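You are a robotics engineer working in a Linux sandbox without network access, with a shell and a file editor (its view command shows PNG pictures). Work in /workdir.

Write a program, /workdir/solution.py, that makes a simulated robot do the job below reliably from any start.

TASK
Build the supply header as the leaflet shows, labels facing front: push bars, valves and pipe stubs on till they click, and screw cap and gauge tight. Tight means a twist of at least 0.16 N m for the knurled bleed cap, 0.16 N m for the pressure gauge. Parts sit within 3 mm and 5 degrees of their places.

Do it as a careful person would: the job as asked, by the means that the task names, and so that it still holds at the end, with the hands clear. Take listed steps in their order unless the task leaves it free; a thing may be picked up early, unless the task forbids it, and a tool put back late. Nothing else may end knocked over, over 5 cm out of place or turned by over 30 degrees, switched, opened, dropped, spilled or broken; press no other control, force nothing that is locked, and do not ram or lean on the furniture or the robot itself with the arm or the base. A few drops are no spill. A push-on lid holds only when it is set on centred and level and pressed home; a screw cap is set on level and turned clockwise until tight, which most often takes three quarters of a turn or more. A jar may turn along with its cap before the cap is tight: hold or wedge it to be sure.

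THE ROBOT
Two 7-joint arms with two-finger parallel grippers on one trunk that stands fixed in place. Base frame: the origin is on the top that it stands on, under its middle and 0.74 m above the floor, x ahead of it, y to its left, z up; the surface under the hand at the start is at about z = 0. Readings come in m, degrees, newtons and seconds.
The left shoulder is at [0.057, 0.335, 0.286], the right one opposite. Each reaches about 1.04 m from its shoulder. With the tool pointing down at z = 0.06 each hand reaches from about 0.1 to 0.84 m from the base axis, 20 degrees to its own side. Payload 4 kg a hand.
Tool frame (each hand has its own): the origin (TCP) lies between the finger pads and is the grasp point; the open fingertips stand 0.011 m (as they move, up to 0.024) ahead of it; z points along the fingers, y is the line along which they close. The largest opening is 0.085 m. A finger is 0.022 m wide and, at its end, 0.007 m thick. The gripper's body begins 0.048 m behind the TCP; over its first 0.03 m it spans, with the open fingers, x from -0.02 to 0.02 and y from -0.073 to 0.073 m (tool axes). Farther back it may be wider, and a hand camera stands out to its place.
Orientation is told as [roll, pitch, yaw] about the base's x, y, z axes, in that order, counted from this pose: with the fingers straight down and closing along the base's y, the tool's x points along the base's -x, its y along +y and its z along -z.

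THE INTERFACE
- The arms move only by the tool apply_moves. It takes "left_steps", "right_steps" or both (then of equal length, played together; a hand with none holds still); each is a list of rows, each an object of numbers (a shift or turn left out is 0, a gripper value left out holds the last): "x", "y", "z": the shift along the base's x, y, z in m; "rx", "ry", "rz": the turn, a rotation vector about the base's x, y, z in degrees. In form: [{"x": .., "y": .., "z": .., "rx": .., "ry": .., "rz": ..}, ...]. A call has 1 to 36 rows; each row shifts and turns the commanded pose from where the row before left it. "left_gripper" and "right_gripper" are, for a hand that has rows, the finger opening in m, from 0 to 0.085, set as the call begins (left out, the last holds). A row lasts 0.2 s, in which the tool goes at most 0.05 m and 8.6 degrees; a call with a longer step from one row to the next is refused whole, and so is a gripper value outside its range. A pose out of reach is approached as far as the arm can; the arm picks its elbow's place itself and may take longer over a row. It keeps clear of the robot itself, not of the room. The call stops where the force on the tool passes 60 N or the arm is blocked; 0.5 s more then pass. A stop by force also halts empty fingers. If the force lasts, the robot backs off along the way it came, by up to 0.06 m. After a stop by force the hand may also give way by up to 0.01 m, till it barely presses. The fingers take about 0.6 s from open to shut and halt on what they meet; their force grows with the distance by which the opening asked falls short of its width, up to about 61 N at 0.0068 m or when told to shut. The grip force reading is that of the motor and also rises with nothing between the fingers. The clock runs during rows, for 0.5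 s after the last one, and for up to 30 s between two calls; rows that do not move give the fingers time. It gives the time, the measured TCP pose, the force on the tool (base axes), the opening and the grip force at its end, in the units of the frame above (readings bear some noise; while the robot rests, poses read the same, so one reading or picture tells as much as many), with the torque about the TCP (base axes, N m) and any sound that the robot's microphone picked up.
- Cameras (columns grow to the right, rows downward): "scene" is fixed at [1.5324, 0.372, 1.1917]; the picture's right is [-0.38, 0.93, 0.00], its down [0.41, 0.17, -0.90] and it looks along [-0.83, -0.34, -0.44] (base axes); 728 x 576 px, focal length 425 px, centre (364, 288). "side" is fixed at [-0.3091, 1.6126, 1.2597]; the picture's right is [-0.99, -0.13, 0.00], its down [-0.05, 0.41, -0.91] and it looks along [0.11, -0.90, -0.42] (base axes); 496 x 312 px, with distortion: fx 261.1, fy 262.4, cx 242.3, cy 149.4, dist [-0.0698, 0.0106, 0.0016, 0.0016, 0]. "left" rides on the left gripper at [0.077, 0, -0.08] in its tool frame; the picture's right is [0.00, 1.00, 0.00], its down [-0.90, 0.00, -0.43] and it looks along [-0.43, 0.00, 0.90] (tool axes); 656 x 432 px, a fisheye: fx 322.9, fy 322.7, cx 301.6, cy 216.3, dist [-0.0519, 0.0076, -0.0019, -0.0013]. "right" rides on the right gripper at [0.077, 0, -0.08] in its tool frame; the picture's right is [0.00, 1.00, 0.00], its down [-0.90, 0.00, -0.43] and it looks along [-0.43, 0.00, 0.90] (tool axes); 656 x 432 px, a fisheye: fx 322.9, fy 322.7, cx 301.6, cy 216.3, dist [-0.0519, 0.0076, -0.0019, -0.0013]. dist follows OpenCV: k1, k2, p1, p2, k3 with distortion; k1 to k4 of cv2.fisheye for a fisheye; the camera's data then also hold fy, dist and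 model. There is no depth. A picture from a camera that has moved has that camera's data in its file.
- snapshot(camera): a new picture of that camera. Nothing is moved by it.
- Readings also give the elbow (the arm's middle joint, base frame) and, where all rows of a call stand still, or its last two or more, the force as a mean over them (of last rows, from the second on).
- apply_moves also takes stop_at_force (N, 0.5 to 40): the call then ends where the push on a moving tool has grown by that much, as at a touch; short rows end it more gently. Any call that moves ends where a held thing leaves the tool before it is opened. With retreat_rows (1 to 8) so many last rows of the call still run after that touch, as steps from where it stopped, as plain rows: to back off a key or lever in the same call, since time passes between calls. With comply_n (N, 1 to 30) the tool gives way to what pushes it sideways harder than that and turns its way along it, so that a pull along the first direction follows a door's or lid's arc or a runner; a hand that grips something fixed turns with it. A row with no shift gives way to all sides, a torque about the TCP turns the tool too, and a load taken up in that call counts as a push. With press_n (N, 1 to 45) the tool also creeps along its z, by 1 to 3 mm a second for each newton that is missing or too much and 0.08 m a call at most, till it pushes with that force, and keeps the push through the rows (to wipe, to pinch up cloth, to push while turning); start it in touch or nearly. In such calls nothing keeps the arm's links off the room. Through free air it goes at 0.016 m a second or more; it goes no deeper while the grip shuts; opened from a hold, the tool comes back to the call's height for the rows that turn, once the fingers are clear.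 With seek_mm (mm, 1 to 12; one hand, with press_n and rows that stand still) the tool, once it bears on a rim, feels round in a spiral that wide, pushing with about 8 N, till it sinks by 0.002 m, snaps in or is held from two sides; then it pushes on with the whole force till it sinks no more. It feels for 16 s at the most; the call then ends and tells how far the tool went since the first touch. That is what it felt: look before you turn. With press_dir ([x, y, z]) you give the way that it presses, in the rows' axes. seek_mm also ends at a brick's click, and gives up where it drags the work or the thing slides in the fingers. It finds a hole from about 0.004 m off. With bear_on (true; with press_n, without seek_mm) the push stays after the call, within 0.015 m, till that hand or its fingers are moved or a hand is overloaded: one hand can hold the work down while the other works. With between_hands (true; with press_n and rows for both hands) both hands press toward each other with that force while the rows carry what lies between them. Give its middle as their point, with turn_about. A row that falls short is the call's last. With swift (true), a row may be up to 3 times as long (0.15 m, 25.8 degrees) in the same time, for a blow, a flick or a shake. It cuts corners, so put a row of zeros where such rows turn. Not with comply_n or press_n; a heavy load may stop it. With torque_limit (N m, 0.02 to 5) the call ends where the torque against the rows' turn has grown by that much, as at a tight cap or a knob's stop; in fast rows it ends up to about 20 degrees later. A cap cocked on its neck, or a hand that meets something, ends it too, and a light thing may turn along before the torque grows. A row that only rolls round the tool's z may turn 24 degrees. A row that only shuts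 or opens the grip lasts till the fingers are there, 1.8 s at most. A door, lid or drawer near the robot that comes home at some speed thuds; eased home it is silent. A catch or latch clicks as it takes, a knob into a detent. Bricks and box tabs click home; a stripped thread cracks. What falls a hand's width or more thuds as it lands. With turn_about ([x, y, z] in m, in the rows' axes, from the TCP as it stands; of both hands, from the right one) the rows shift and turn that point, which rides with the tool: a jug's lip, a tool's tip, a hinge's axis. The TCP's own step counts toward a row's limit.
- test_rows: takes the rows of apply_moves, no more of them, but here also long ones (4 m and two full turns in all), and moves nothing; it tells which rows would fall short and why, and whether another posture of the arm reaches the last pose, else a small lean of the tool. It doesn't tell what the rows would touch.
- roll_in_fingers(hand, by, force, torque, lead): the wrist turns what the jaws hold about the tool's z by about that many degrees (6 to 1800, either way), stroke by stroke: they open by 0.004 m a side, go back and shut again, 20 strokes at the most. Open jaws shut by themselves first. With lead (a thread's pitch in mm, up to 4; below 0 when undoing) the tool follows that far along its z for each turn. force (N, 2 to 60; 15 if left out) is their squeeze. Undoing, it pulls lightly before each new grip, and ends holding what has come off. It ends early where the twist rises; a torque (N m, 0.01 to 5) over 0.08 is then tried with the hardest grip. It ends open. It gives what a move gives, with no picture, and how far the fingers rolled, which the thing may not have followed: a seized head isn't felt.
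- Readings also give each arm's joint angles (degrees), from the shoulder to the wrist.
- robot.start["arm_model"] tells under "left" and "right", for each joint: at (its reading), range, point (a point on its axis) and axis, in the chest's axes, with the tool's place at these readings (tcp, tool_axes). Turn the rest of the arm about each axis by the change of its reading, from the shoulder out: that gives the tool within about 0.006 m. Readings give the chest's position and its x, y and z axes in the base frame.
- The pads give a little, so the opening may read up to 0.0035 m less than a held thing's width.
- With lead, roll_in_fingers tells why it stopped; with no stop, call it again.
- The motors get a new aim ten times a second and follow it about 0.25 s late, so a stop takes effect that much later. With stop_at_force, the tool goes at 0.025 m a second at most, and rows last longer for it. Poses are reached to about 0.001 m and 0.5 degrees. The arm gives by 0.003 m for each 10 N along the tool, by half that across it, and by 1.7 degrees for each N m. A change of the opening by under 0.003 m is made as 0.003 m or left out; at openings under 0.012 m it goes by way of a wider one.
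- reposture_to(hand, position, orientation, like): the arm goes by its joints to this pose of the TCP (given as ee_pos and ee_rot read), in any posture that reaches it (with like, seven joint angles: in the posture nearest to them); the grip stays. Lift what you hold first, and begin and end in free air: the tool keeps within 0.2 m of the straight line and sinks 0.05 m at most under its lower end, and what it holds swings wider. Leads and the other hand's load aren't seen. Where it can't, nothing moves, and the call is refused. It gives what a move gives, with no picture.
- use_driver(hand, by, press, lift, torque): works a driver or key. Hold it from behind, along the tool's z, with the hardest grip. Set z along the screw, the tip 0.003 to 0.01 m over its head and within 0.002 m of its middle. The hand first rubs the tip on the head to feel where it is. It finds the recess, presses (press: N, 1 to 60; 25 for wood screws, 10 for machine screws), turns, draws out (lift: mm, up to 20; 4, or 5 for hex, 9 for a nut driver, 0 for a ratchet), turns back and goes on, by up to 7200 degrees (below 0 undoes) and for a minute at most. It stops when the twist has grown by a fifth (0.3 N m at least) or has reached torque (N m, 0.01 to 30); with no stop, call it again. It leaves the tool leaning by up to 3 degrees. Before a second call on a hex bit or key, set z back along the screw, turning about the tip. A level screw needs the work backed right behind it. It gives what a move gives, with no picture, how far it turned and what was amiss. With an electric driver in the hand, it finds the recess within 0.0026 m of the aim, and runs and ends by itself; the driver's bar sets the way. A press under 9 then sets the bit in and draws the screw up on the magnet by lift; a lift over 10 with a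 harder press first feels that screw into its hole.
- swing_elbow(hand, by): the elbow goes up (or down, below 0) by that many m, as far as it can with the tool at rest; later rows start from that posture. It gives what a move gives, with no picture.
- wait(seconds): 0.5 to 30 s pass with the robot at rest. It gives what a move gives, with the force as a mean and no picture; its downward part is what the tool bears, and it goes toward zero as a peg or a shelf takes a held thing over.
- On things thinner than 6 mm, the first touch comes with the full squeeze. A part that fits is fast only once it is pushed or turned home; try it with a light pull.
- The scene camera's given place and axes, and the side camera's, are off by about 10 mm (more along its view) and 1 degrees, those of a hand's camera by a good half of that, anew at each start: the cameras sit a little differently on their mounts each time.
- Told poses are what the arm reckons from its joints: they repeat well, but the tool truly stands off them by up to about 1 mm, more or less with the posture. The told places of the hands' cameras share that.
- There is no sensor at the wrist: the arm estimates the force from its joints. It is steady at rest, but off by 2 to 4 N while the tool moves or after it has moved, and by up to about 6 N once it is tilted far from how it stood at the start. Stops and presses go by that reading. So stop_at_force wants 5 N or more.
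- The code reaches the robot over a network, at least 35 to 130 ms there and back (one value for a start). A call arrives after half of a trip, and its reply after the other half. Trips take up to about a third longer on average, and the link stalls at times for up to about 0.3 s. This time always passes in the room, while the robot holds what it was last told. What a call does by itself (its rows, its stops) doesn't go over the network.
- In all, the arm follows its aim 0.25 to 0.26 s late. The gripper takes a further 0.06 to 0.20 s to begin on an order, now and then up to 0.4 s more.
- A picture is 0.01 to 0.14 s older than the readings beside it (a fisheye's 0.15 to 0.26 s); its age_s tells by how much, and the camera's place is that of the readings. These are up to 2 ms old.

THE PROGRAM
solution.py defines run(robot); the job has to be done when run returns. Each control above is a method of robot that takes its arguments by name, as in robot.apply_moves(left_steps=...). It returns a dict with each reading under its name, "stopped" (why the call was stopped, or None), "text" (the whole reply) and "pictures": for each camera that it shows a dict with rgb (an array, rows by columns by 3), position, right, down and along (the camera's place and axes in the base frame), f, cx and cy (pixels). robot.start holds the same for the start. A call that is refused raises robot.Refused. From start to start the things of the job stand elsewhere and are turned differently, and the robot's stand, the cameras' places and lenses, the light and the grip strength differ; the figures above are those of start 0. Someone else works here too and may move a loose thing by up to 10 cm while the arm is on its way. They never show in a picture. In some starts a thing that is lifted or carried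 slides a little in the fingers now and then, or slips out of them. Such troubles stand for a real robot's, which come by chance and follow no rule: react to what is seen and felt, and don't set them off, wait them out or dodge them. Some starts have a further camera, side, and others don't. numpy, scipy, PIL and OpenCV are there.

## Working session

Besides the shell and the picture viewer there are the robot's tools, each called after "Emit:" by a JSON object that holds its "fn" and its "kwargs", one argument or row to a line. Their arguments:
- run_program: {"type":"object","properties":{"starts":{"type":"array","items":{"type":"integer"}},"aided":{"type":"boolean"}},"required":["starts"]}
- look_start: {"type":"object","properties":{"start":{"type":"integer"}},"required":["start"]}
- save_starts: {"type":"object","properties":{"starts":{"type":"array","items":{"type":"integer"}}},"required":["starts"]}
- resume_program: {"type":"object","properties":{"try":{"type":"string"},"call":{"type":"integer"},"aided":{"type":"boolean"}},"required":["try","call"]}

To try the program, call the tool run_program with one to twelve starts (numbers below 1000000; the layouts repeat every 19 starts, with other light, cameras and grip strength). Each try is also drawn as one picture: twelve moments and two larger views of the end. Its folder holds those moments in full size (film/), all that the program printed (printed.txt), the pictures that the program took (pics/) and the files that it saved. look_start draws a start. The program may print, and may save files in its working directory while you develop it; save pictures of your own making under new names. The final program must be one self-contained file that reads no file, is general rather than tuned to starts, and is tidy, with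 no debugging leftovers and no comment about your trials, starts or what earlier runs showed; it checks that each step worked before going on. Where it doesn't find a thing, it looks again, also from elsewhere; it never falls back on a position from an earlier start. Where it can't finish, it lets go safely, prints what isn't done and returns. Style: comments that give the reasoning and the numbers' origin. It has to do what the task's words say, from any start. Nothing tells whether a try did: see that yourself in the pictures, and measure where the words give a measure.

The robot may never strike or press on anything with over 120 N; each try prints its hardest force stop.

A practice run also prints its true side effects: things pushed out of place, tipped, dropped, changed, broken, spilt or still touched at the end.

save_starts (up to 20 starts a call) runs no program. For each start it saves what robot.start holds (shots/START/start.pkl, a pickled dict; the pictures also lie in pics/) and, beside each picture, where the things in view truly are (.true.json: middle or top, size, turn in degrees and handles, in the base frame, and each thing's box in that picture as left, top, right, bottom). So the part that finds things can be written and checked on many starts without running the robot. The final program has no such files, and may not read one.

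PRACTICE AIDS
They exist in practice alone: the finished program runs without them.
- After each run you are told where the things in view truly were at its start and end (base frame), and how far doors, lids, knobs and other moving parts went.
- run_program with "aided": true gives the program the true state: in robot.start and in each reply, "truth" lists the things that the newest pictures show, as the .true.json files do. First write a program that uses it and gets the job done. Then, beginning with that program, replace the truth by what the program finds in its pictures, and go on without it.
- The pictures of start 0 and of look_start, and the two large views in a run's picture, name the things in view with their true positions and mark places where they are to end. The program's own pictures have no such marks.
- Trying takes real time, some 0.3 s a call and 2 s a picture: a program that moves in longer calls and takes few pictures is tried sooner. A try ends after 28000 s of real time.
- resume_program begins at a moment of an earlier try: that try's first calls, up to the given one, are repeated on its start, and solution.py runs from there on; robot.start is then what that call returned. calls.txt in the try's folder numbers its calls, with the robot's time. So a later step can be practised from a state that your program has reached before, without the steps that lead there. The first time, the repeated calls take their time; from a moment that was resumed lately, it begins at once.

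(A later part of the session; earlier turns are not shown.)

```bash
cd /workdir; for d in $(ls -d runs/* | tail -4); do echo $d $(grep -c reposture $d/calls.txt); cat $d/log.txt | cut -c1-100; done | head -70
```

```text
runs/011_start101 0
right 0 8.8 [ 26.  14.   4. 109. -11.  69. 145.] [0.1539, -0.2901, 0.6939]
right 0 13.1 [ 56.  32.  -1.  76.   0.  71. 128.] [0.1901, -0.1459, 0.641]
right 0 19.3 [ 81.  15.  26. 117. -16.  31.  16.] [0.0831, -0.221, 0.6919]
right 0 23.4 [ 75. -11.  36. 131.  10.  48. -10.] [0.047, -0.405, 0.7002]
right 0 28.8 [  82.   12.   21.  110.    4.   66. -134.] [0.0779, -0.2402, 0.6961]
right 0 32.7 [  84.   44.   15.   78.    1.   68. -128.] [0.0961, -0.0381, 0.586]
left 0 46.3 [  25.    6.    9.  120.    9.   66. -145.] [0.1009, 0.317, 0.704]
left 0 50.9 [  47.   12.  -13.  109.    3.   60. -133.] [0.1222, 0.271, 0.6981]
left 0 57.1 [ 47.  -7.   4. 140.   0.  27.   1.] [0.0301, 0.37, 0.704]
left 0 61.4 [ 22. -18.  20. 137.   9.  51. -11.] [-0.0559, 0.3821, 0.6869]
left 1 67.1 [ 88. -27.  84. 122.  19.  68. 110.] [0.0661, 0.514, 0.664]
left 0 71.6 [165. -45. 113. 114.  33.  58. 100.] [0.3459, 0.3908, 0.5889]
real 220.37249159812927
runs/011_start102 0
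right 0 6.7 [ 47.  31.   1.  83. -12.  78. 138.] [0.2098, -0.1749, 0.6471]
right 2 10.1 [ 66.  53.   3.  36.  -2.  91. 127.] [0.203, -0.0239, 0.5369]
right 0 15.9 [ 85.  35.  27.  85. -24.  44.  18.] [0.0881, -0.088, 0.629]
right 0 19.7 [ 84.  11.  37. 113. -10.  49.  12.] [0.0751, -0.248, 0.6981]
right 0 24.8 [ 109.   40.   60.   82.  -25.   80. -104.] [-0.021, -0.0671, 0.6041]
right 2 28.6 [  94.   67.   52.   38.  -33.   93. -113.] [0.0402, 0.06, 0.443]
left 0 40.8 [ -12.   16.   18.  108.    6.   68. -136.] [0.173, 0.36, 0.69]
left 0 45.0 [  18.   -1.   -8.  123.    0.   58. -134.] [0.0559, 0.3371, 0.707]
left 4 50.9 [ 26.  -8.  13. 141.   5.  28.  -5.] [0.0091, 0.3609, 0.7019]
left 0 54.7 [  2.  -8.  36. 130.   7.  47.  -7.] [0.0038, 0.339, 0.7029]
left 0 60.4 [ 58. -27.  98. 114.  20.  68. 110.] [-0.029, 0.495, 0.6629]
left 0 64.6 [117. -37. 108. 130.  30.  51. 104.] [0.1838, 0.5461, 0.6259]
real 193.07225012779236
runs/011_start103 0
right 0 8.1 [ -3.  16. -29. 109.  -3.  67. 136.] [0.1709, -0.3419, 0.691]
right 0 12.0 [ 39.  35. -31.  77.  18.  73. 114.] [0.2512, -0.1849, 0.6319]
right 0 17.7 [ 59.  14.  -1. 117.  -0.  29.   1.] [0.1151, -0.2471, 0.6951]
right 0 21.6 [ 42.  -9.   9. 131.   2.  47.  -1.] [0.0181, -0.3761, 0.702]
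right 0 26.6 [  54.   12.  -11.  110.   10.   66. -142.] [0.1129, -0.2659, 0.6982]
right 0 30.1 [  70.   44.  -10.   79.   19.   69. -143.] [0.165, -0.0589, 0.5898]
left 0 43.0 [  58.    6.   42.  121.    7.   66. -141.] [0.0912, 0.294, 0.7038]
left 0 47.2 [  77.   12.   21.  109.   -5.   60. -124.] [0.087, 0.243, 0.6971]
left 0 53.0 [ 78.  -8.  31. 140.   9.  27.  -8.] [0.055, 0.3852, 0.703]
left 0 56.7 [ 50. -23.  35. 137.  20.  54. -29.] [-0.04, 0.458, 0.6741]
left 1 65.5 [  58.   29.  103.  122.  -30.   78. -176.] [0.18, 0.159, 0.6511]
left 0 69.4 [  80.   58.   87.  113.  -56.   90. -163.] [0.1329, -0.0212, 0.5069]
real 211.0616157054901
runs/011_start104 0
right 0 5.3 [ 52.  39.  -2.  67. -10.  84. 134.] [0.2299, -0.1239, 0.6112]
right 5 8.9 [ 68.  56.   1.  30.  -1.  94. 127.] [0.1988, -0.0089, 0.5199]
right 0 14.8 [ 81.  43.  21.  68. -20.  52.  13.] [0.1099, -0.044, 0.5901]
right 0 18.6 [ 80.  18.  29. 103. -13.  52.  13.] [0.089, -0.197, 0.684]
right 0 23.7 [ 103.   47.   56.   66.  -28.   87. -106.] [-0.0039, -0.0232, 0.5669]
right 5 27.0 [  93.   69.   49.   31.  -32.   96. -116.] [0.0461, 0.065, 0.4309]
left 0 39.2 [ -25.   22.   17.   98.    5.   70. -132.] [0.2009, 0.4028, 0.675]
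left 0 43.5 [   3.   -1.   -4.  123.   -0.   58. -134.] [0.0539, 0.3361, 0.7071]
left 4 49.3 [ 12.  -9.  17. 141.   6.  28.  -6.] [-0.004, 0.3491, 0.7008]
left 0 53.2 [ -8.   1.  40. 123.  -1.  46.   3.] [0.068, 0.3381, 0.7068]
left 0 58.6 [-42.  17.  34. 106. -17.  69. 150.] [0.1489, 0.4181, 0.688]
left 0 62.8 [-21.  18.  12. 129. -17.  47. 158.] [0.183, 0.3839, 0.6851]
real 191.73050141334534
```

```bash
cd /workdir && ls && cat src/p1_motion.py && cat dev/common.py dev/m_survey.py
```

```text
dev
pics
runs
shots
solution.py
src
start0
import itertools

import cv2
import numpy as np
from scipy import ndimage
from scipy.spatial import ConvexHull
from scipy.spatial.transform import Rotation

MM = 0.001
UP = np.array([0.0, 0.0, 1.0])


class Trouble(Exception):
    """A step went wrong in a way that calls for a new look and another attempt."""


# ----------------------------------------------------------------------------------------------
# Poses (4 x 4 matrices; metres and degrees)
# ----------------------------------------------------------------------------------------------

def shift(*xyz):
    pose = np.eye(4)
    pose[:3, 3] = np.ravel(xyz)
    return pose


def spin(vector):
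    """The turn by a rotation vector in radians."""
    pose = np.eye(4)
    pose[:3, :3] = cv2.Rodrigues(np.asarray(vector, float))[0]
    return pose


def turn(axis, degrees):
    return spin(np.eye(3)["xyz".index(axis)] * np.radians(degrees))


def inverse(pose):
    back = np.eye(4)
    back[:3, :3] = pose[:3, :3].T
    back[:3, 3] = -pose[:3, 3] @ pose[:3, :3]
    return back


def carry(pose, points):
    return points @ pose[:3, :3].T + pose[:3, 3]


def raised(pose, height):
    return shift(0, 0, height) @ pose


def moved_to(pose, position):
    return shift(position - pose[:3, 3]) @ pose


def between(start, end):
    """Shift and rotation vector (radians), in base axes, that lead from one pose to another."""
    rotation = Rotation.from_matrix(end[:3, :3] @ start[:3, :3].T)
    return np.r_[end[:3, 3] - start[:3, 3], rotation.as_rotvec()]


def stepped(pose, step):
    return moved_to(spin(step[3:]) @ pose, pose[:3, 3] + step[:3])


def wrapped(degrees):
    return (degrees + 180) % 360 - 180


def heading(vector):
    return np.degrees(np.arctan2(vector[1], vector[0]))


def angle(a, b):
    return np.degrees(np.arccos(np.clip(a @ b, -1, 1)))


HAND_DOWN = np.diag([-1.0, 1.0, -1.0, 1.0])     # the tool's axes at roll = pitch = yaw = 0


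def tool_pose(position, yaw=0.0, pitch=0.0):
    return shift(position) @ turn("z", yaw) @ turn("y", pitch) @ HAND_DOWN


def yaw_and_lean(tool):
    """Splits a tool's attitude into a yaw and the lean (rotation vector) that comes before it."""
    x, y, z, w = Rotation.from_matrix((tool @ HAND_DOWN)[:3, :3]).as_quat()
    yaw = wrapped(np.degrees(2 * np.arctan2(z, w)))
    return yaw, between(HAND_DOWN, turn("z", -yaw) @ tool)[3:]


# ----------------------------------------------------------------------------------------------
# The arms
# ----------------------------------------------------------------------------------------------

def as_row(step):
    values = np.r_[step[:3], np.degrees(step[3:])]
    return dict(zip(("x", "y", "z", "rx", "ry", "rz"), map(float, values)))


class Arm:
    """One arm: its readings, its kinematics and its moves."""

    def __init__(self, robot, name):
        self.robot, self.name = robot, name
        model = robot.start["arm_model"][name]
        chest = shift(robot.start["chest position"])
        chest[:3, :3] = np.transpose(robot.start["chest axes"])
        self.at = np.radians(model["at"])
        self.low, self.high = np.radians(model["range"]).T
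        self.points = carry(chest, np.array(model["point"]))
        self.axes = np.array(model["axis"]) @ chest[:3, :3].T
        self.axes /= np.linalg.norm(self.axes, axis=1, keepdims=True)
        self.shoulder = self.points[1]
        self.read(robot.start)
        self.home = self.pose
        self.wrist = np.linalg.norm(self.points[5] - self.pose[:3, 3])    # behind the TCP
        self.mount = np.zeros(6)        # how its camera sits off the told place
        self.parked = False

    def read(self, reply):
        self.pose = shift(reply[self.name + "_ee_pos"])
        attitude = Rotation.from_euler("xyz", reply[self.name + "_ee_rot"], degrees=True)
        self.pose[:3, :3] = attitude.as_matrix() @ HAND_DOWN[:3, :3]
        self.joints = np.radians(reply[self.name + "_joint angles"])
        self.opening = reply[self.name + "_grip_width"]
        self.force = np.array(reply.get(self.name + "_mean force", reply[self.name + "_wrist_force"]))
        return reply

    # ---- kinematics

    def chain(self, joints):
        """Tool pose, Jacobian and joint points at these joint angles."""
        link, points, axes = np.eye(4), np.zeros((7, 3)), np.zeros((7, 3))
        for i, change in enumerate(joints - self.at):
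            points[i], axes[i] = carry(link, self.points[i]), link[:3, :3] @ self.axes[i]
            step = spin(self.axes[i] * change)
            step[:3, 3] = self.points[i] - step[:3, :3] @ self.points[i]
            link = link @ step
        tool = link @ self.home
        return tool, np.c_[np.cross(axes, tool[:3, 3] - points), axes].T, points

    def solve(self, goal, joints, margin=0.0):
        """The joint angles for a pose by the least joint motion, as the robot's rows go; or None."""
        low, high = self.low + margin, self.high - margin
        joints = np.clip(joints, low, high)
        for _ in range(40):
            tool, jacobian, _ = self.chain(joints)
            error = between(tool, goal)
            if np.abs(error).max() < 5e-4:
                return joints
            free = np.ones(7, bool)
            for _ in range(3):
                active = jacobian * free
                step = active.T @ np.linalg.solve(active @ active.T + 1e-4 * np.eye(6), error)
                stuck = ((joints <= low) & (step < 0)) | ((joints >= high) & (step > 0))
                if not stuck.any():
                    break
                free &= ~stuck
            joints = np.clip(joints + step * min(1, 0.3 / np.abs(step).max()), low, high)
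        return None

    def follow(self, poses, joints):
        """The posture in which a run through these poses ends, and its lowest elbow; or None."""
        elbow = np.inf
        for pose in poses:
            joints = self.solve(pose, joints)
            if joints is None:
                return None
            elbow = min(elbow, self.chain(joints)[2][3, 2])
        return joints, elbow

    def stretch(self, tool):
        """Distance from shoulder to wrist, which the elbow's range confines."""
        return np.linalg.norm(tool[:3, 3] - self.wrist * tool[:3, 2] - self.shoulder)

    def reaches(self, tool):
        # The elbow's ends (145 and 2 degrees) give 0.243 and 0.735 m; the rest is a reserve for
        # corrections and for the lead of the command while pressing.
        return 0.262 < self.stretch(tool) < 0.715

    def azimuth(self, position):
        return heading(position - self.shoulder)

    def postures(self, poses):
        """Postures at the first pose from which all the others follow, high elbow first."""
        found = []
        wrist = poses[0][:3, 3] - self.wrist * poses[0][:3, 2]
        for swivel, roll in itertools.product((0, -50, 50), (-120, 0, 120)):
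            first = np.sign(self.axes[0, 2]) * self.azimuth(wrist) + swivel
            seed = np.radians([first, 25, swivel, 95, 0, 60, roll])
            joints = self.solve(poses[0], seed, margin=np.radians(3))
            end = None if joints is None else self.follow(poses, joints)
            if end is not None:
                room = min(np.min(np.minimum(q - self.low, self.high - q)[[0, 2, 4, 5, 6]])
                           for q in (joints, end[0]))
                found.append((end[1] + 0.2 * min(room, 0.6), joints))
        return [joints for _, joints in sorted(found, key=lambda entry: -entry[0])]

    # ---- moves

    def rows(self, rows, grip=None, **options):
        if grip is not None:
            options[self.name + "_gripper"] = float(np.clip(grip, 0, 0.085))
        self.parked = False
        return self.read(self.robot.apply_moves(**{self.name + "_steps": rows}, **options))

    def rows_through(self, poses, stride):
        """Rows from the measured pose on; a row may be 0.05 m and 8.6 degrees long."""
        rows = []
        for start, end in zip([self.pose] + poses, poses):
            step = between(start, end)
            count = max(np.linalg.norm(step[:3]) / stride, np.degrees(np.linalg.norm(step[3:])) / 8.4)
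            count = max(1, int(np.ceil(count)))
            rows += [as_row(step / count)] * count
        return rows

    def move(self, poses, stride=0.045, grip=None, **options):
        """Goes through the poses in straight lines; anything that ends the move early is trouble."""
        rows = self.rows_through(list(poses), stride)
        for first in range(0, len(rows), 36):
            reply = self.rows(rows[first:first + 36], grip, **options)
            if reply["stopped"] or "out of reach" in reply["text"]:
                raise Trouble(f"{self.name} arm: {reply['stopped'] or 'a pose was out of reach'}")

    def settle(self, goal, within=0.5 * MM):
        """A move ends up to 1 mm and 0.5 degrees off, so the rest is asked for again."""
        for _ in range(3):
            error = between(self.pose, goal)
            if np.linalg.norm(error[:3]) < within and np.linalg.norm(error[3:]) < np.radians(0.4):
                break
            self.move([goal], stride=0.01)

    def grip(self, opening):
        """A single row that stands still lasts till the fingers are there."""
        return self.rows([{}], grip=opening)

    def can(self, poses):
        """Asks the robot itself, which also knows where the arm would meet its own body."""
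        poses = poses[::-1][::len(poses) // 36 + 1][::-1]
        rows = [as_row(between(a, b)) for a, b in zip([self.pose] + poses, poses)]
        try:
            return "fall short" not in self.robot.test_rows(**{self.name + "_steps": rows})["text"]
        except self.robot.Refused:
            return False

    def arc(self, start, end, long_way):
        """Poses that swing round the arm's own foot instead of cutting across it."""
        (yaw0, lean0), (yaw1, lean1) = yaw_and_lean(start), yaw_and_lean(end)
        yaw = wrapped(yaw1 - yaw0)
        yaw -= 360 * np.sign(yaw) * long_way
        polar0, polar1 = ([np.linalg.norm((p[:3, 3] - self.shoulder)[:2]), self.azimuth(p[:3, 3]), p[2, 3]]
                          for p in (start, end))
        change = np.subtract(polar1, polar0)
        length = np.linalg.norm([change[0], np.radians(change[1]) * max(polar0[0], polar1[0]), change[2]])
        turned = abs(yaw) + np.degrees(np.linalg.norm(lean1 - lean0))
        poses = []
        for part in np.linspace(0, 1, int(max(length / 0.085, turned / 16)) + 2)[1:]:
            radius, azimuth, z = polar0 + part * change
            position = self.shoulder * [1, 1, 0] + carry(turn("z", azimuth), np.array([radius, 0, z]))
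            poses.append(shift(position) @ turn("z", yaw0 + part * yaw)
                         @ spin(lean0 + part * (lean1 - lean0)) @ HAND_DOWN)
        return poses

    def aloft(self, tool, height):
        """The pose above this one at that height at least, drawn in where that is too far."""
        high = raised(tool, max(0, height - tool[2, 3]))
        inward = (self.shoulder - high[:3, 3]) * [1, 1, 0]
        while self.stretch(high) > 0.725:
            high = shift(0.01 * inward) @ high
        return high

    def travel(self, goal, height, then=(), grip=None):
        """Up to a safe height, across and down to the goal, in a posture that suits what follows."""
        start, over = self.aloft(self.pose, height), self.aloft(goal, height)
        ways = []
        for long_way in (False, True):
            path = [start] + self.arc(start, over, long_way) + [goal]
            end = self.follow(path + list(then), self.joints)
            # An elbow that sinks shows that the wrist is being wound against its end.
            if end is not None and end[1] > 0.42:
                ways.append((0.1 * long_way - end[1], path))
        for _, path in sorted(ways, key=lambda way: way[0]):
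            if self.can(path + list(then)):
                return self.move(path, grip=grip)
        # A change of posture may sink by 0.05 m and swing wide, so it is made well above everything.
        self.move([self.aloft(self.pose, height + 0.1)], grip=grip)
        over = self.aloft(goal, height + 0.1)
        attitude = Rotation.from_matrix((over @ HAND_DOWN)[:3, :3]).as_euler("xyz", degrees=True)
        for joints in self.postures([over, goal] + list(then))[:3]:
            try:
                self.read(self.robot.reposture_to(hand=self.name, position=over[:3, 3].tolist(),
                                                  orientation=attitude.tolist(),
                                                  like=np.degrees(joints).tolist()))
            except self.robot.Refused:
                continue
            if self.can([goal] + list(then)):
                return self.move([goal])
        raise Trouble(f"{self.name} arm: no way to {goal[:3, 3].round(3)}")

    def park(self):
        """Stretched out to its own side, so that even its upper arm leans away from the work."""
        if not self.parked:
            azimuth = 80 * np.sign(self.shoulder[1]) if self.name == "left" else -25
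            reach = 0.58 if self.name == "left" else 0.36
            spot = self.shoulder * [1, 1, 0] + carry(turn("z", azimuth), np.array([reach, 0, 0.4]))
            self.travel(tool_pose(spot, azimuth - 120), 0.3)
            self.parked = True

import pickle, time
LOG=open('log.txt','w')
def P(*a): print(*a,file=LOG,flush=True)
def run(robot):
    t0=time.time()
    L,R=Arm(robot,'left'),Arm(robot,'right')
    T={t['name']:t for t in robot.start['truth']}
    yc=(T['hot header bar']['centre'][1]+T['cold header bar']['centre'][1])/2
    log=[]
    for A,B,side in((R,L,-1),(L,R,1)):
        B.park()
        for (x,dy,z,dyaw,pitch) in [(.27,.25,.32,-60,15),(.27,0,.31,-60,0),(.30,.0,.30,-180,20),(.33,.25,.32,-180,10),(.25,.22,.32,-300,10),(.27,0,.22,-300,15)]:
            cam=np.array([x,yc+side*dy,z]); yaw=A.azimuth(cam)+dyaw
            for k in range(12):
                t=tool_pose(cam,yaw,pitch)@shift(-.077,0,.08)
                if A.reaches(t) and np.hypot(*(t[:2,3]-A.shoulder[:2]))>.2 and np.hypot(*(cam[:2]-A.shoulder[:2]))>.2: break
                d=(cam-A.shoulder)*[1,1,0]; cam=cam+d/np.linalg.norm(d)*(.02 if A.stretch(t)<.5 else -.02)
            try:
                q0=A.joints; A.travel(t,.2)
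            except Trouble as e: P(e); continue
            r=A.read(robot.wait(seconds=.5)); s=robot.snapshot(camera=A.name)
            P(A.name,k,r['time'],np.degrees(A.joints).round(),r[A.name+'_elbow'])
            log.append(dict(hand=A.name,pic=s['pictures'][A.name],pose=A.pose,opening=A.opening,truth=s['truth']))
    pickle.dump(dict(views=log,start=robot.start),open('log.pkl','wb'))
    P('real',time.time()-t0)
```

```bash
cd /workdir && cat dev/cam.py dev/show.py && ls runs runs/011_start101 shots/0 shots/0/pics && cat shots/0/pics/*scene.true.json | head -c 3000
```

```text
import numpy as np, cv2, pickle
from scipy.spatial.transform import Rotation as Rot
from scipy.optimize import least_squares
class View:
    def __init__(s,p,mount=None):
        s.rgb=p['rgb']; 
        R=np.array([p['right'],p['down'],p['along']],float).T
        u,_,vt=np.linalg.svd(R); s.R0=u@vt; s.p0=np.array(p['position'],float)
        s.f=np.array([p['f'],p['fy']]); s.c=np.array([p['cx'],p['cy']]); s.k=np.array(p['dist'])
        s.set(np.zeros(6) if mount is None else mount)
    def set(s,m):
        s.R=s.R0@Rot.from_rotvec(m[3:]).as_matrix(); s.p=s.p0+s.R0@m[:3]
    def px(s,P):
        q=(np.asarray(P,float)-s.p)@s.R
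        r=np.hypot(q[...,0],q[...,1])+1e-12; t=np.arctan2(r,q[...,2]); t2=t*t
        d=t*(1+t2*(s.k[0]+t2*(s.k[1]+t2*(s.k[2]+t2*s.k[3]))))
        return q[...,:2]*(d/r)[...,None]*s.f+s.c
    def local(s,uv):
        a=(np.asarray(uv,float)-s.c)/s.f; d=np.hypot(a[...,0],a[...,1])+1e-12; t=d.copy()
        for i in range(8):
            t2=t*t
            t=t-(t*(1+t2*(s.k[0]+t2*(s.k[1]+t2*(s.k[2]+t2*s.k[3]))))-d)/(1+t2*(3*s.k[0]+t2*(5*s.k[1]+t2*(7*s.k[2]+9*t2*s.k[3]))))
        return np.concatenate([a*(np.sin(t)/d)[...,None],np.cos(t)[...,None]],-1)
    def ray(s,uv): return s.local(uv)@s.R.T
    def onz(s,uv,z):
        d=s.ray(uv); return s.p+d*((z-s.p[2])/d[...,2])[...,None]
def ba(views,verbose=True,dc=False):
    sift=cv2.SIFT_create(3000,contrastThreshold=0.015,enable_precise_upscale=True)
    F=[]
    for v in views:
        k,d=sift.detectAndCompute(cv2.cvtColor(v.rgb,cv2.COLOR_RGB2GRAY),None)
        uv=np.array([x.pt for x in k]); ok=np.hypot(*(uv-v.c).T)<310
        F.append((uv[ok],d[ok]))
    bf=cv2.BFMatcher(); I=[];J=[];A=[];B=[]
    for i in range(len(views)):
        for j in range(i):
            for m,n in bf.knnMatch(F[i][1],F[j][1],k=2):
                if m.distance<0.7*n.distance:
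                    a=F[i][0][m.queryIdx];b=F[j][0][m.trainIdx]
                    if np.hypot(*(a-b))>4: I.append(i);J.append(j);A.append(a);B.append(b)
    I=np.array(I);J=np.array(J);A=np.array(A);B=np.array(B)
    R0=np.array([v.R0 for v in views]);p0=np.array([v.p0 for v in views])
    def res(m,sel):
        d=m[6:8] if dc else 0
        a=views[0].local(A[sel]-d);b=views[0].local(B[sel]-d)
        R=R0@Rot.from_rotvec(m[3:6]).as_matrix();p=p0+R0@m[:3]
        a=np.einsum('nij,nj->ni',R[I[sel]],a);b=np.einsum('nij,nj->ni',R[J[sel]],b)
        t=p[J[sel]]-p[I[sel]]; t/=np.linalg.norm(t,axis=1)[:,None]
        e=(np.cross(a,b)*t).sum(1)
        return 323*e/np.sqrt((np.cross(t,a)**2).sum(1)+(np.cross(t,b)**2).sum(1))
    m=np.zeros(8 if dc else 6); sel=np.abs(res(m,slice(None)))<25
    for sc in (4,1.5,0.5,0.4):
        o=least_squares(res,m,args=(sel,),loss='cauchy',f_scale=sc,x_scale=[.01]*6+[1]*(2*dc)); m=o.x
        sel=np.abs(res(m,slice(None)))<sc*6
    r=res(m,sel)
    if verbose: print(len(I),sel.sum(),'med',np.median(np.abs(r)).round(3),(m[:3]*1000).round(2),np.degrees(m[3:6]).round(3),m[6:])
    return m
def ortho(v,o,ex,ey,w,h,res):
    "picture of plane through o; columns along ex, rows along ey"
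    a,b=np.meshgrid((np.arange(int(w/res))+.5)*res-w/2,(np.arange(int(h/res))+.5)*res-h/2)
    P=np.asarray(o)+a[...,None]*np.asarray(ex)+b[...,None]*np.asarray(ey)
    uv=v.px(P).astype(np.float32)
    return cv2.remap(v.rgb,uv[...,0],uv[...,1],cv2.INTER_CUBIC)
def grid(im,w,h,res,step=0.01):
    im=im.copy(); H,W=im.shape[:2]
    for k in range(-40,41):
        x=int((k*step+w/2)/res); y=int((k*step+h/2)/res)
        if 0<=x<W:
            im[::6,x]=(0,255,0); cv2.putText(im,str(int(round(k*step*1000))),(x+1,10),0,.33,(255,255,255),1)
        if 0<=y<H:
            im[y,::6]=(0,255,0); cv2.putText(im,str(int(round(k*step*1000))),(0,y-1),0,.33,(255,255,255),1)
    return im
def save(name,im): cv2.imwrite(name,im[...,::-1])
def load005():
    log=pickle.load(open('/workdir/runs/005_start0/log.pkl','rb')); M=pickle.load(open('/workdir/dev/m005.pkl','rb'))
    return [View(r['pictures'][n],M[n]) for n,r in log]
def crop(v,P,size,n=440):
    d=np.asarray(P)-v.p; d/=np.linalg.norm(d); ex=np.cross(d,[0,0,1.]); ex/=np.linalg.norm(ex); ey=np.cross(d,ex)
    return ortho(v,P,ex,ey,size,size,size/n-1e-12)
import sys
from PIL import Image
# show.py out scale rot cols files...
out,scale,rot,cols=sys.argv[1],float(sys.argv[2]),int(sys.argv[3]),int(sys.argv[4])
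ims=[Image.open(f).convert('RGB') for f in sys.argv[5:]]
ims=[i.resize((int(i.width*scale),int(i.height*scale)),Image.LANCZOS).rotate(rot) for i in ims]
w=max(i.width for i in ims);h=max(i.height for i in ims)
rows=(len(ims)+cols-1)//cols
o=Image.new('RGB',(w*cols,h*rows))
for k,i in enumerate(ims): o.paste(i,((k%cols)*w,(k//cols)*h))
o.save(out)
runs:
002_start0
003_start0
005_start0
006_start0
007_start0
008_start0
009_start0
010_start0
011_start101
011_start102
011_start103
011_start104

runs/011_start101:
calls.txt
film
film.png
log.pkl
log.txt
pics
printed.txt
solution.py

shots/0:
pics
start.pkl

shots/0/pics:
000_left.json
000_left.png
000_left.true.json
000_right.json
000_right.png
000_right.true.json
000_scene.json
000_scene.png
000_scene.true.json
000_side.json
000_side.png
000_side.true.json
{"time_s": 0.0, "things": [{"name": "hot header bar", "centre": [0.414, 0.428, 0.025], "size": [0.236, 0.026, 0.05], "yaw": -94.0, "tilt": 0, "foot_top_z": [0.0, 0.05], "box": [463, 449, 536, 483]}, {"name": "cold header bar", "centre": [0.425, 0.166, 0.025], "size": [0.236, 0.026, 0.05], "yaw": -81.0, "tilt": 0, "foot_top_z": [0.0, 0.05], "box": [388, 435, 455, 450]}, {"name": "knurled bleed cap", "centre": [0.349, 0.123, 0.009], "size": [0.028, 0.028, 0.018], "yaw": -80.0, "tilt": 0, "foot_top_z": [0.0, 0.018], "box": [411, 423, 419, 432]}, {"name": "pressure gauge", "centre": [0.307, -0.03, 0.018], "size": [0.042, 0.042, 0.035], "yaw": 30.0, "tilt": 0, "foot_top_z": [0.0, 0.035], "box": [375, 401, 386, 413]}, {"name": "red valve", "centre": [0.345, 0.481, 0.027], "size": [0.027, 0.036, 0.054], "yaw": -78.0, "tilt": 0, "foot_top_z": [0.0, 0.054], "box": [511, 445, 522, 462]}, {"name": "red valve", "centre": [0.352, 0.55, 0.027], "size": [0.027, 0.036, 0.054], "yaw": -85.0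, "tilt": 0, "foot_top_z": [0.0, 0.054], "box": [532, 452, 543, 470]}, {"name": "red valve", "centre": [0.328, 0.61, 0.027], "size": [0.027, 0.036, 0.054], "yaw": -88.0, "tilt": 0, "foot_top_z": [0.0, 0.054], "box": [551, 452, 562, 470]}, {"name": "red pipe stub", "centre": [0.146, 0.166, 0.041], "size": [0.017, 0.017, 0.071], "yaw": -53.0, "tilt": 0, "foot_top_z": [0.005, 0.076], "box": [437, 382, 442, 395]}, {"name": "red pipe stub", "centre": [0.176, 0.125, 0.041], "size": [0.017, 0.017, 0.071], "yaw": -53.0, "tilt": 0, "foot_top_z": [0.005, 0.076], "box": [425, 384, 430, 397]}, {"name": "red pipe stub", "centre": [0.206, 0.085, 0.041], "size": [0.017, 0.017, 0.071], "yaw": -53.0, "tilt": 0, "foot_top_z": [0.005, 0.076], "box": [414, 386, 419, 399]}, {"name": "blue valve", "centre": [0.141, 0.509, 0.027], "size": [0.027, 0.036, 0.054], "yaw": -106.0, "tilt": 0, "foot_top_z": [0.0, 0.054], "box": [523, 408, 532, 423]}, {"name": "blue valve", "centre": [0.232, 0.488, 0.027], "size": [0.027, 0.036, 0.054], "yaw": -83.0, "tilt": 0, "foot_top_z": [0.0, 0.054], "box": [516, 423, 526, 439]}, {"name": "blue valve", "centre": [0.13, 0.562, 0.012], "size": [0.027, 0.036, 0.054], "yaw": -79.0, "tilt": 91, "foot_top_z": [-0.008, 0.031], "box": [536, 412, 549, 427]}, {"name": "blue pipe stub", "centre": [0.106, 0.136, 0.041], "size": [0.017, 0.017, 0.071], "yaw": -53.0, "tilt": 0, "foot_top_z": [0.005, 0.076], "box": [432, 375, 437, 387]}, {"name": "blue pipe stub", "centre": [0.136, 0.096, 0.041], "size": [0.017, 0.017, 0.071], "yaw": -53.0, "tilt": 0, "foot_top_z": [0.005, 0.076], "box": [421, 376, 426, 389]}, {"name": "blue pipe stub", "centre": [0.166, 0.055, 0.041], "size": [0.017, 0.017, 0.071], "yaw": -53.0, "tilt": 0, "foot_top_z": [0.005, 0.076]}]}
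```

```bash
cd /workdir && ls runs/011_start101/pics && python3 dev/show.py /tmp/a.png 0.75 0 3 runs/011_start101/pics/*right.png | tail -1; python3 dev/show.py /tmp/b.png 0.75 0 3 runs/011_start101/pics/*left.png; cat runs/011_start101/log.txt
```

```text
000_left.json
000_left.png
000_right.json
000_right.png
000_scene.json
000_scene.png
000_side.json
000_side.png
007_right.json
007_right.png
012_right.json
012_right.png
017_right.json
017_right.png
022_right.json
022_right.png
027_right.json
027_right.png
031_right.json
031_right.png
039_left.json
039_left.png
044_left.json
044_left.png
049_left.json
049_left.png
054_left.json
054_left.png
059_left.json
059_left.png
063_left.json
063_left.png
right 0 8.8 [ 26.  14.   4. 109. -11.  69. 145.] [0.1539, -0.2901, 0.6939]
right 0 13.1 [ 56.  32.  -1.  76.   0.  71. 128.] [0.1901, -0.1459, 0.641]
right 0 19.3 [ 81.  15.  26. 117. -16.  31.  16.] [0.0831, -0.221, 0.6919]
right 0 23.4 [ 75. -11.  36. 131.  10.  48. -10.] [0.047, -0.405, 0.7002]
right 0 28.8 [  82.   12.   21.  110.    4.   66. -134.] [0.0779, -0.2402, 0.6961]
right 0 32.7 [  84.   44.   15.   78.    1.   68. -128.] [0.0961, -0.0381, 0.586]
left 0 46.3 [  25.    6.    9.  120.    9.   66. -145.] [0.1009, 0.317, 0.704]
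left 0 50.9 [  47.   12.  -13.  109.    3.   60. -133.] [0.1222, 0.271, 0.6981]
left 0 57.1 [ 47.  -7.   4. 140.   0.  27.   1.] [0.0301, 0.37, 0.704]
left 0 61.4 [ 22. -18.  20. 137.   9.  51. -11.] [-0.0559, 0.3821, 0.6869]
left 1 67.1 [ 88. -27.  84. 122.  19.  68. 110.] [0.0661, 0.514, 0.664]
left 0 71.6 [165. -45. 113. 114.  33.  58. 100.] [0.3459, 0.3908, 0.5889]
real 220.37249159812927
```

View /tmp/a.png

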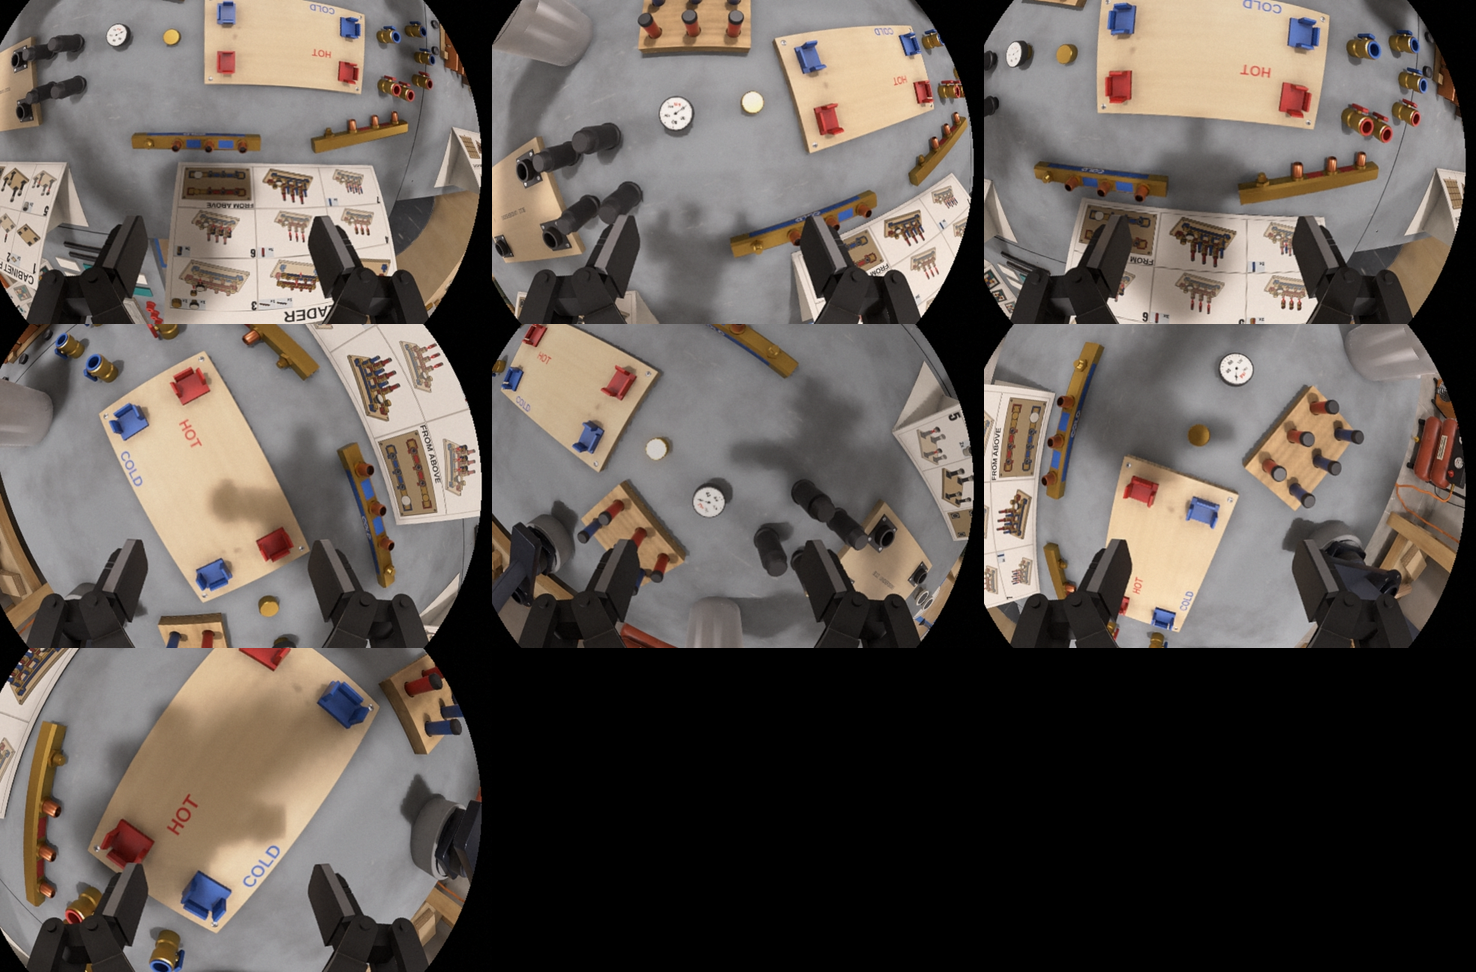

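View /tmp/b.png

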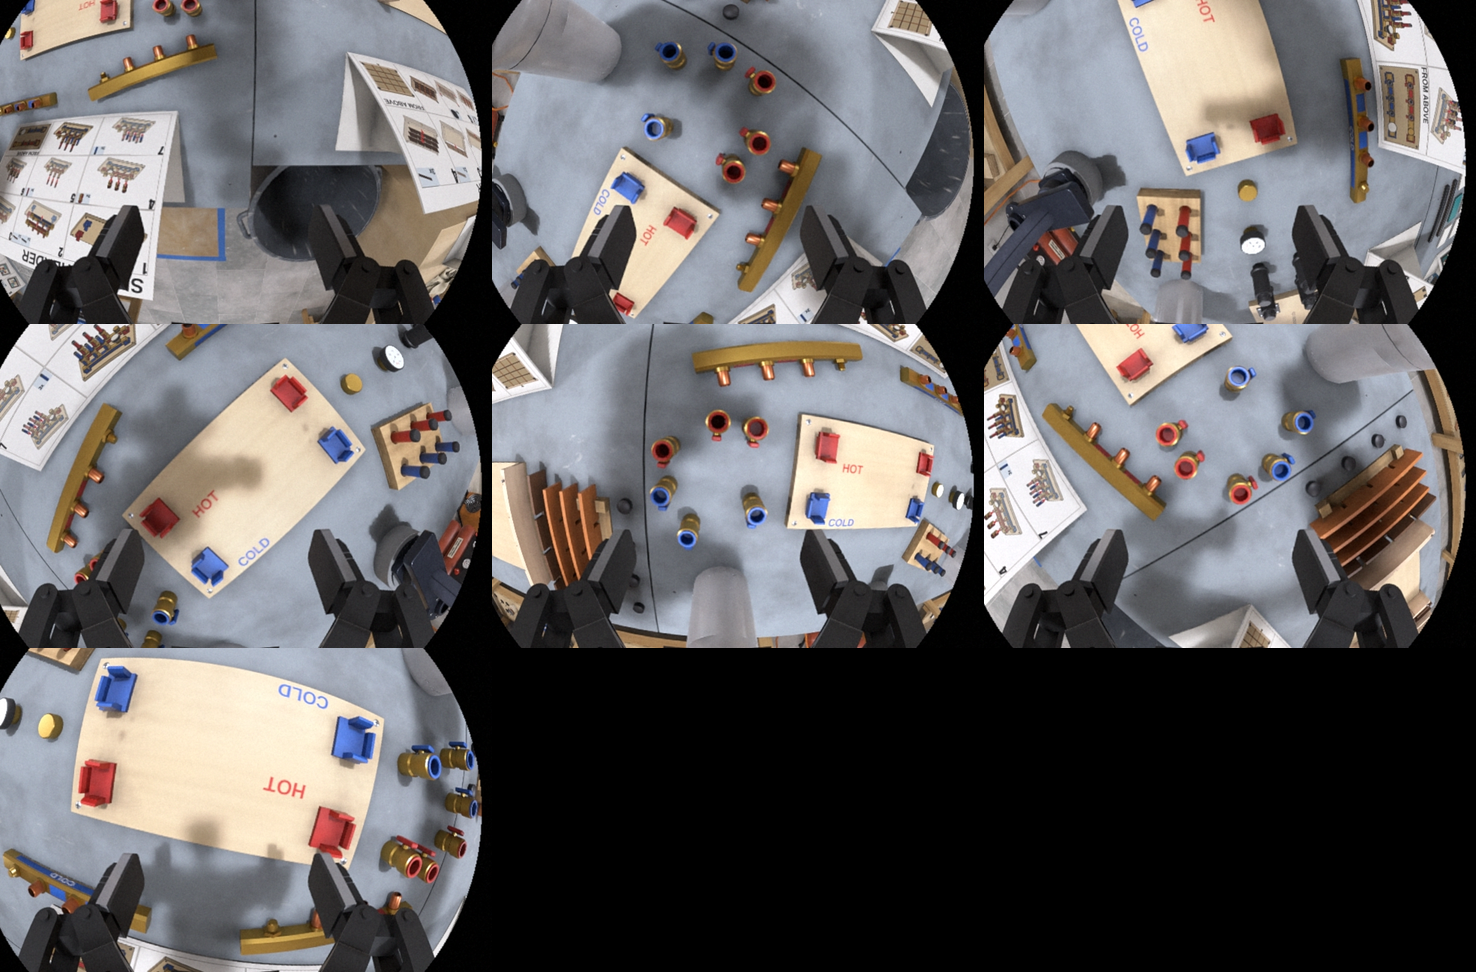

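```bash
cd /workdir && python3 dev/show.py /tmp/a.png 0.7 0 4 runs/011_start102/pics/0{07,12,17}_right.png runs/011_start102/pics/0[3-9]*left.png runs/011_start103/pics/0{07,12,17}_right.png runs/011_start103/pics/0[34]*left.png 2>&1 | tail -1; ls runs/011_start10[234]/pics/*.png | tr '\n' ' '; python3 dev/show.py /tmp/b.png 0.6 0 4 shots/{1,2,3,4,5,7,8,9,10,11,12,13,14,15,16,17}/pics/000_right.png
```

```text
FileNotFoundError: [Errno 2] No such file or directory: 'runs/011_start102/pics/012_right.png'
runs/011_start102/pics/000_left.png runs/011_start102/pics/000_right.png runs/011_start102/pics/000_scene.png runs/011_start102/pics/000_side.png runs/011_start102/pics/007_right.png runs/011_start102/pics/011_right.png runs/011_start102/pics/016_right.png runs/011_start102/pics/020_right.png runs/011_start102/pics/025_right.png runs/011_start102/pics/030_right.png runs/011_start102/pics/038_left.png runs/011_start102/pics/042_left.png runs/011_start102/pics/047_left.png runs/011_start102/pics/051_left.png runs/011_start102/pics/057_left.png runs/011_start102/pics/061_left.png runs/011_start103/pics/000_left.png runs/011_start103/pics/000_right.png runs/011_start103/pics/000_scene.png runs/011_start103/pics/000_side.png runs/011_start103/pics/007_right.png runs/011_start103/pics/011_right.png runs/011_start103/pics/017_right.png runs/011_start103/pics/021_right.png runs/011_start103/pics/026_right.png runs/011_start103/pics/030_right.png runs/011_start103/pics/038_left.png runs/011_start103/pics/043_left.png runs/011_start103/pics/048_left.png runs/011_start103/pics/052_left.png runs/011_start103/pics/057_left.png runs/011_start103/pics/061_left.png runs/011_start104/pics/000_left.png runs/011_start104/pics/000_right.png runs/011_start104/pics/000_scene.png runs/011_start104/pics/000_side.png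 runs/011_start104/pics/007_right.png runs/011_start104/pics/011_right.png runs/011_start104/pics/016_right.png runs/011_start104/pics/020_right.png runs/011_start104/pics/025_right.png runs/011_start104/pics/030_right.png runs/011_start104/pics/037_left.png runs/011_start104/pics/042_left.png runs/011_start104/pics/047_left.png runs/011_start104/pics/051_left.png runs/011_start104/pics/057_left.png runs/011_start104/pics/061_left.png 
```

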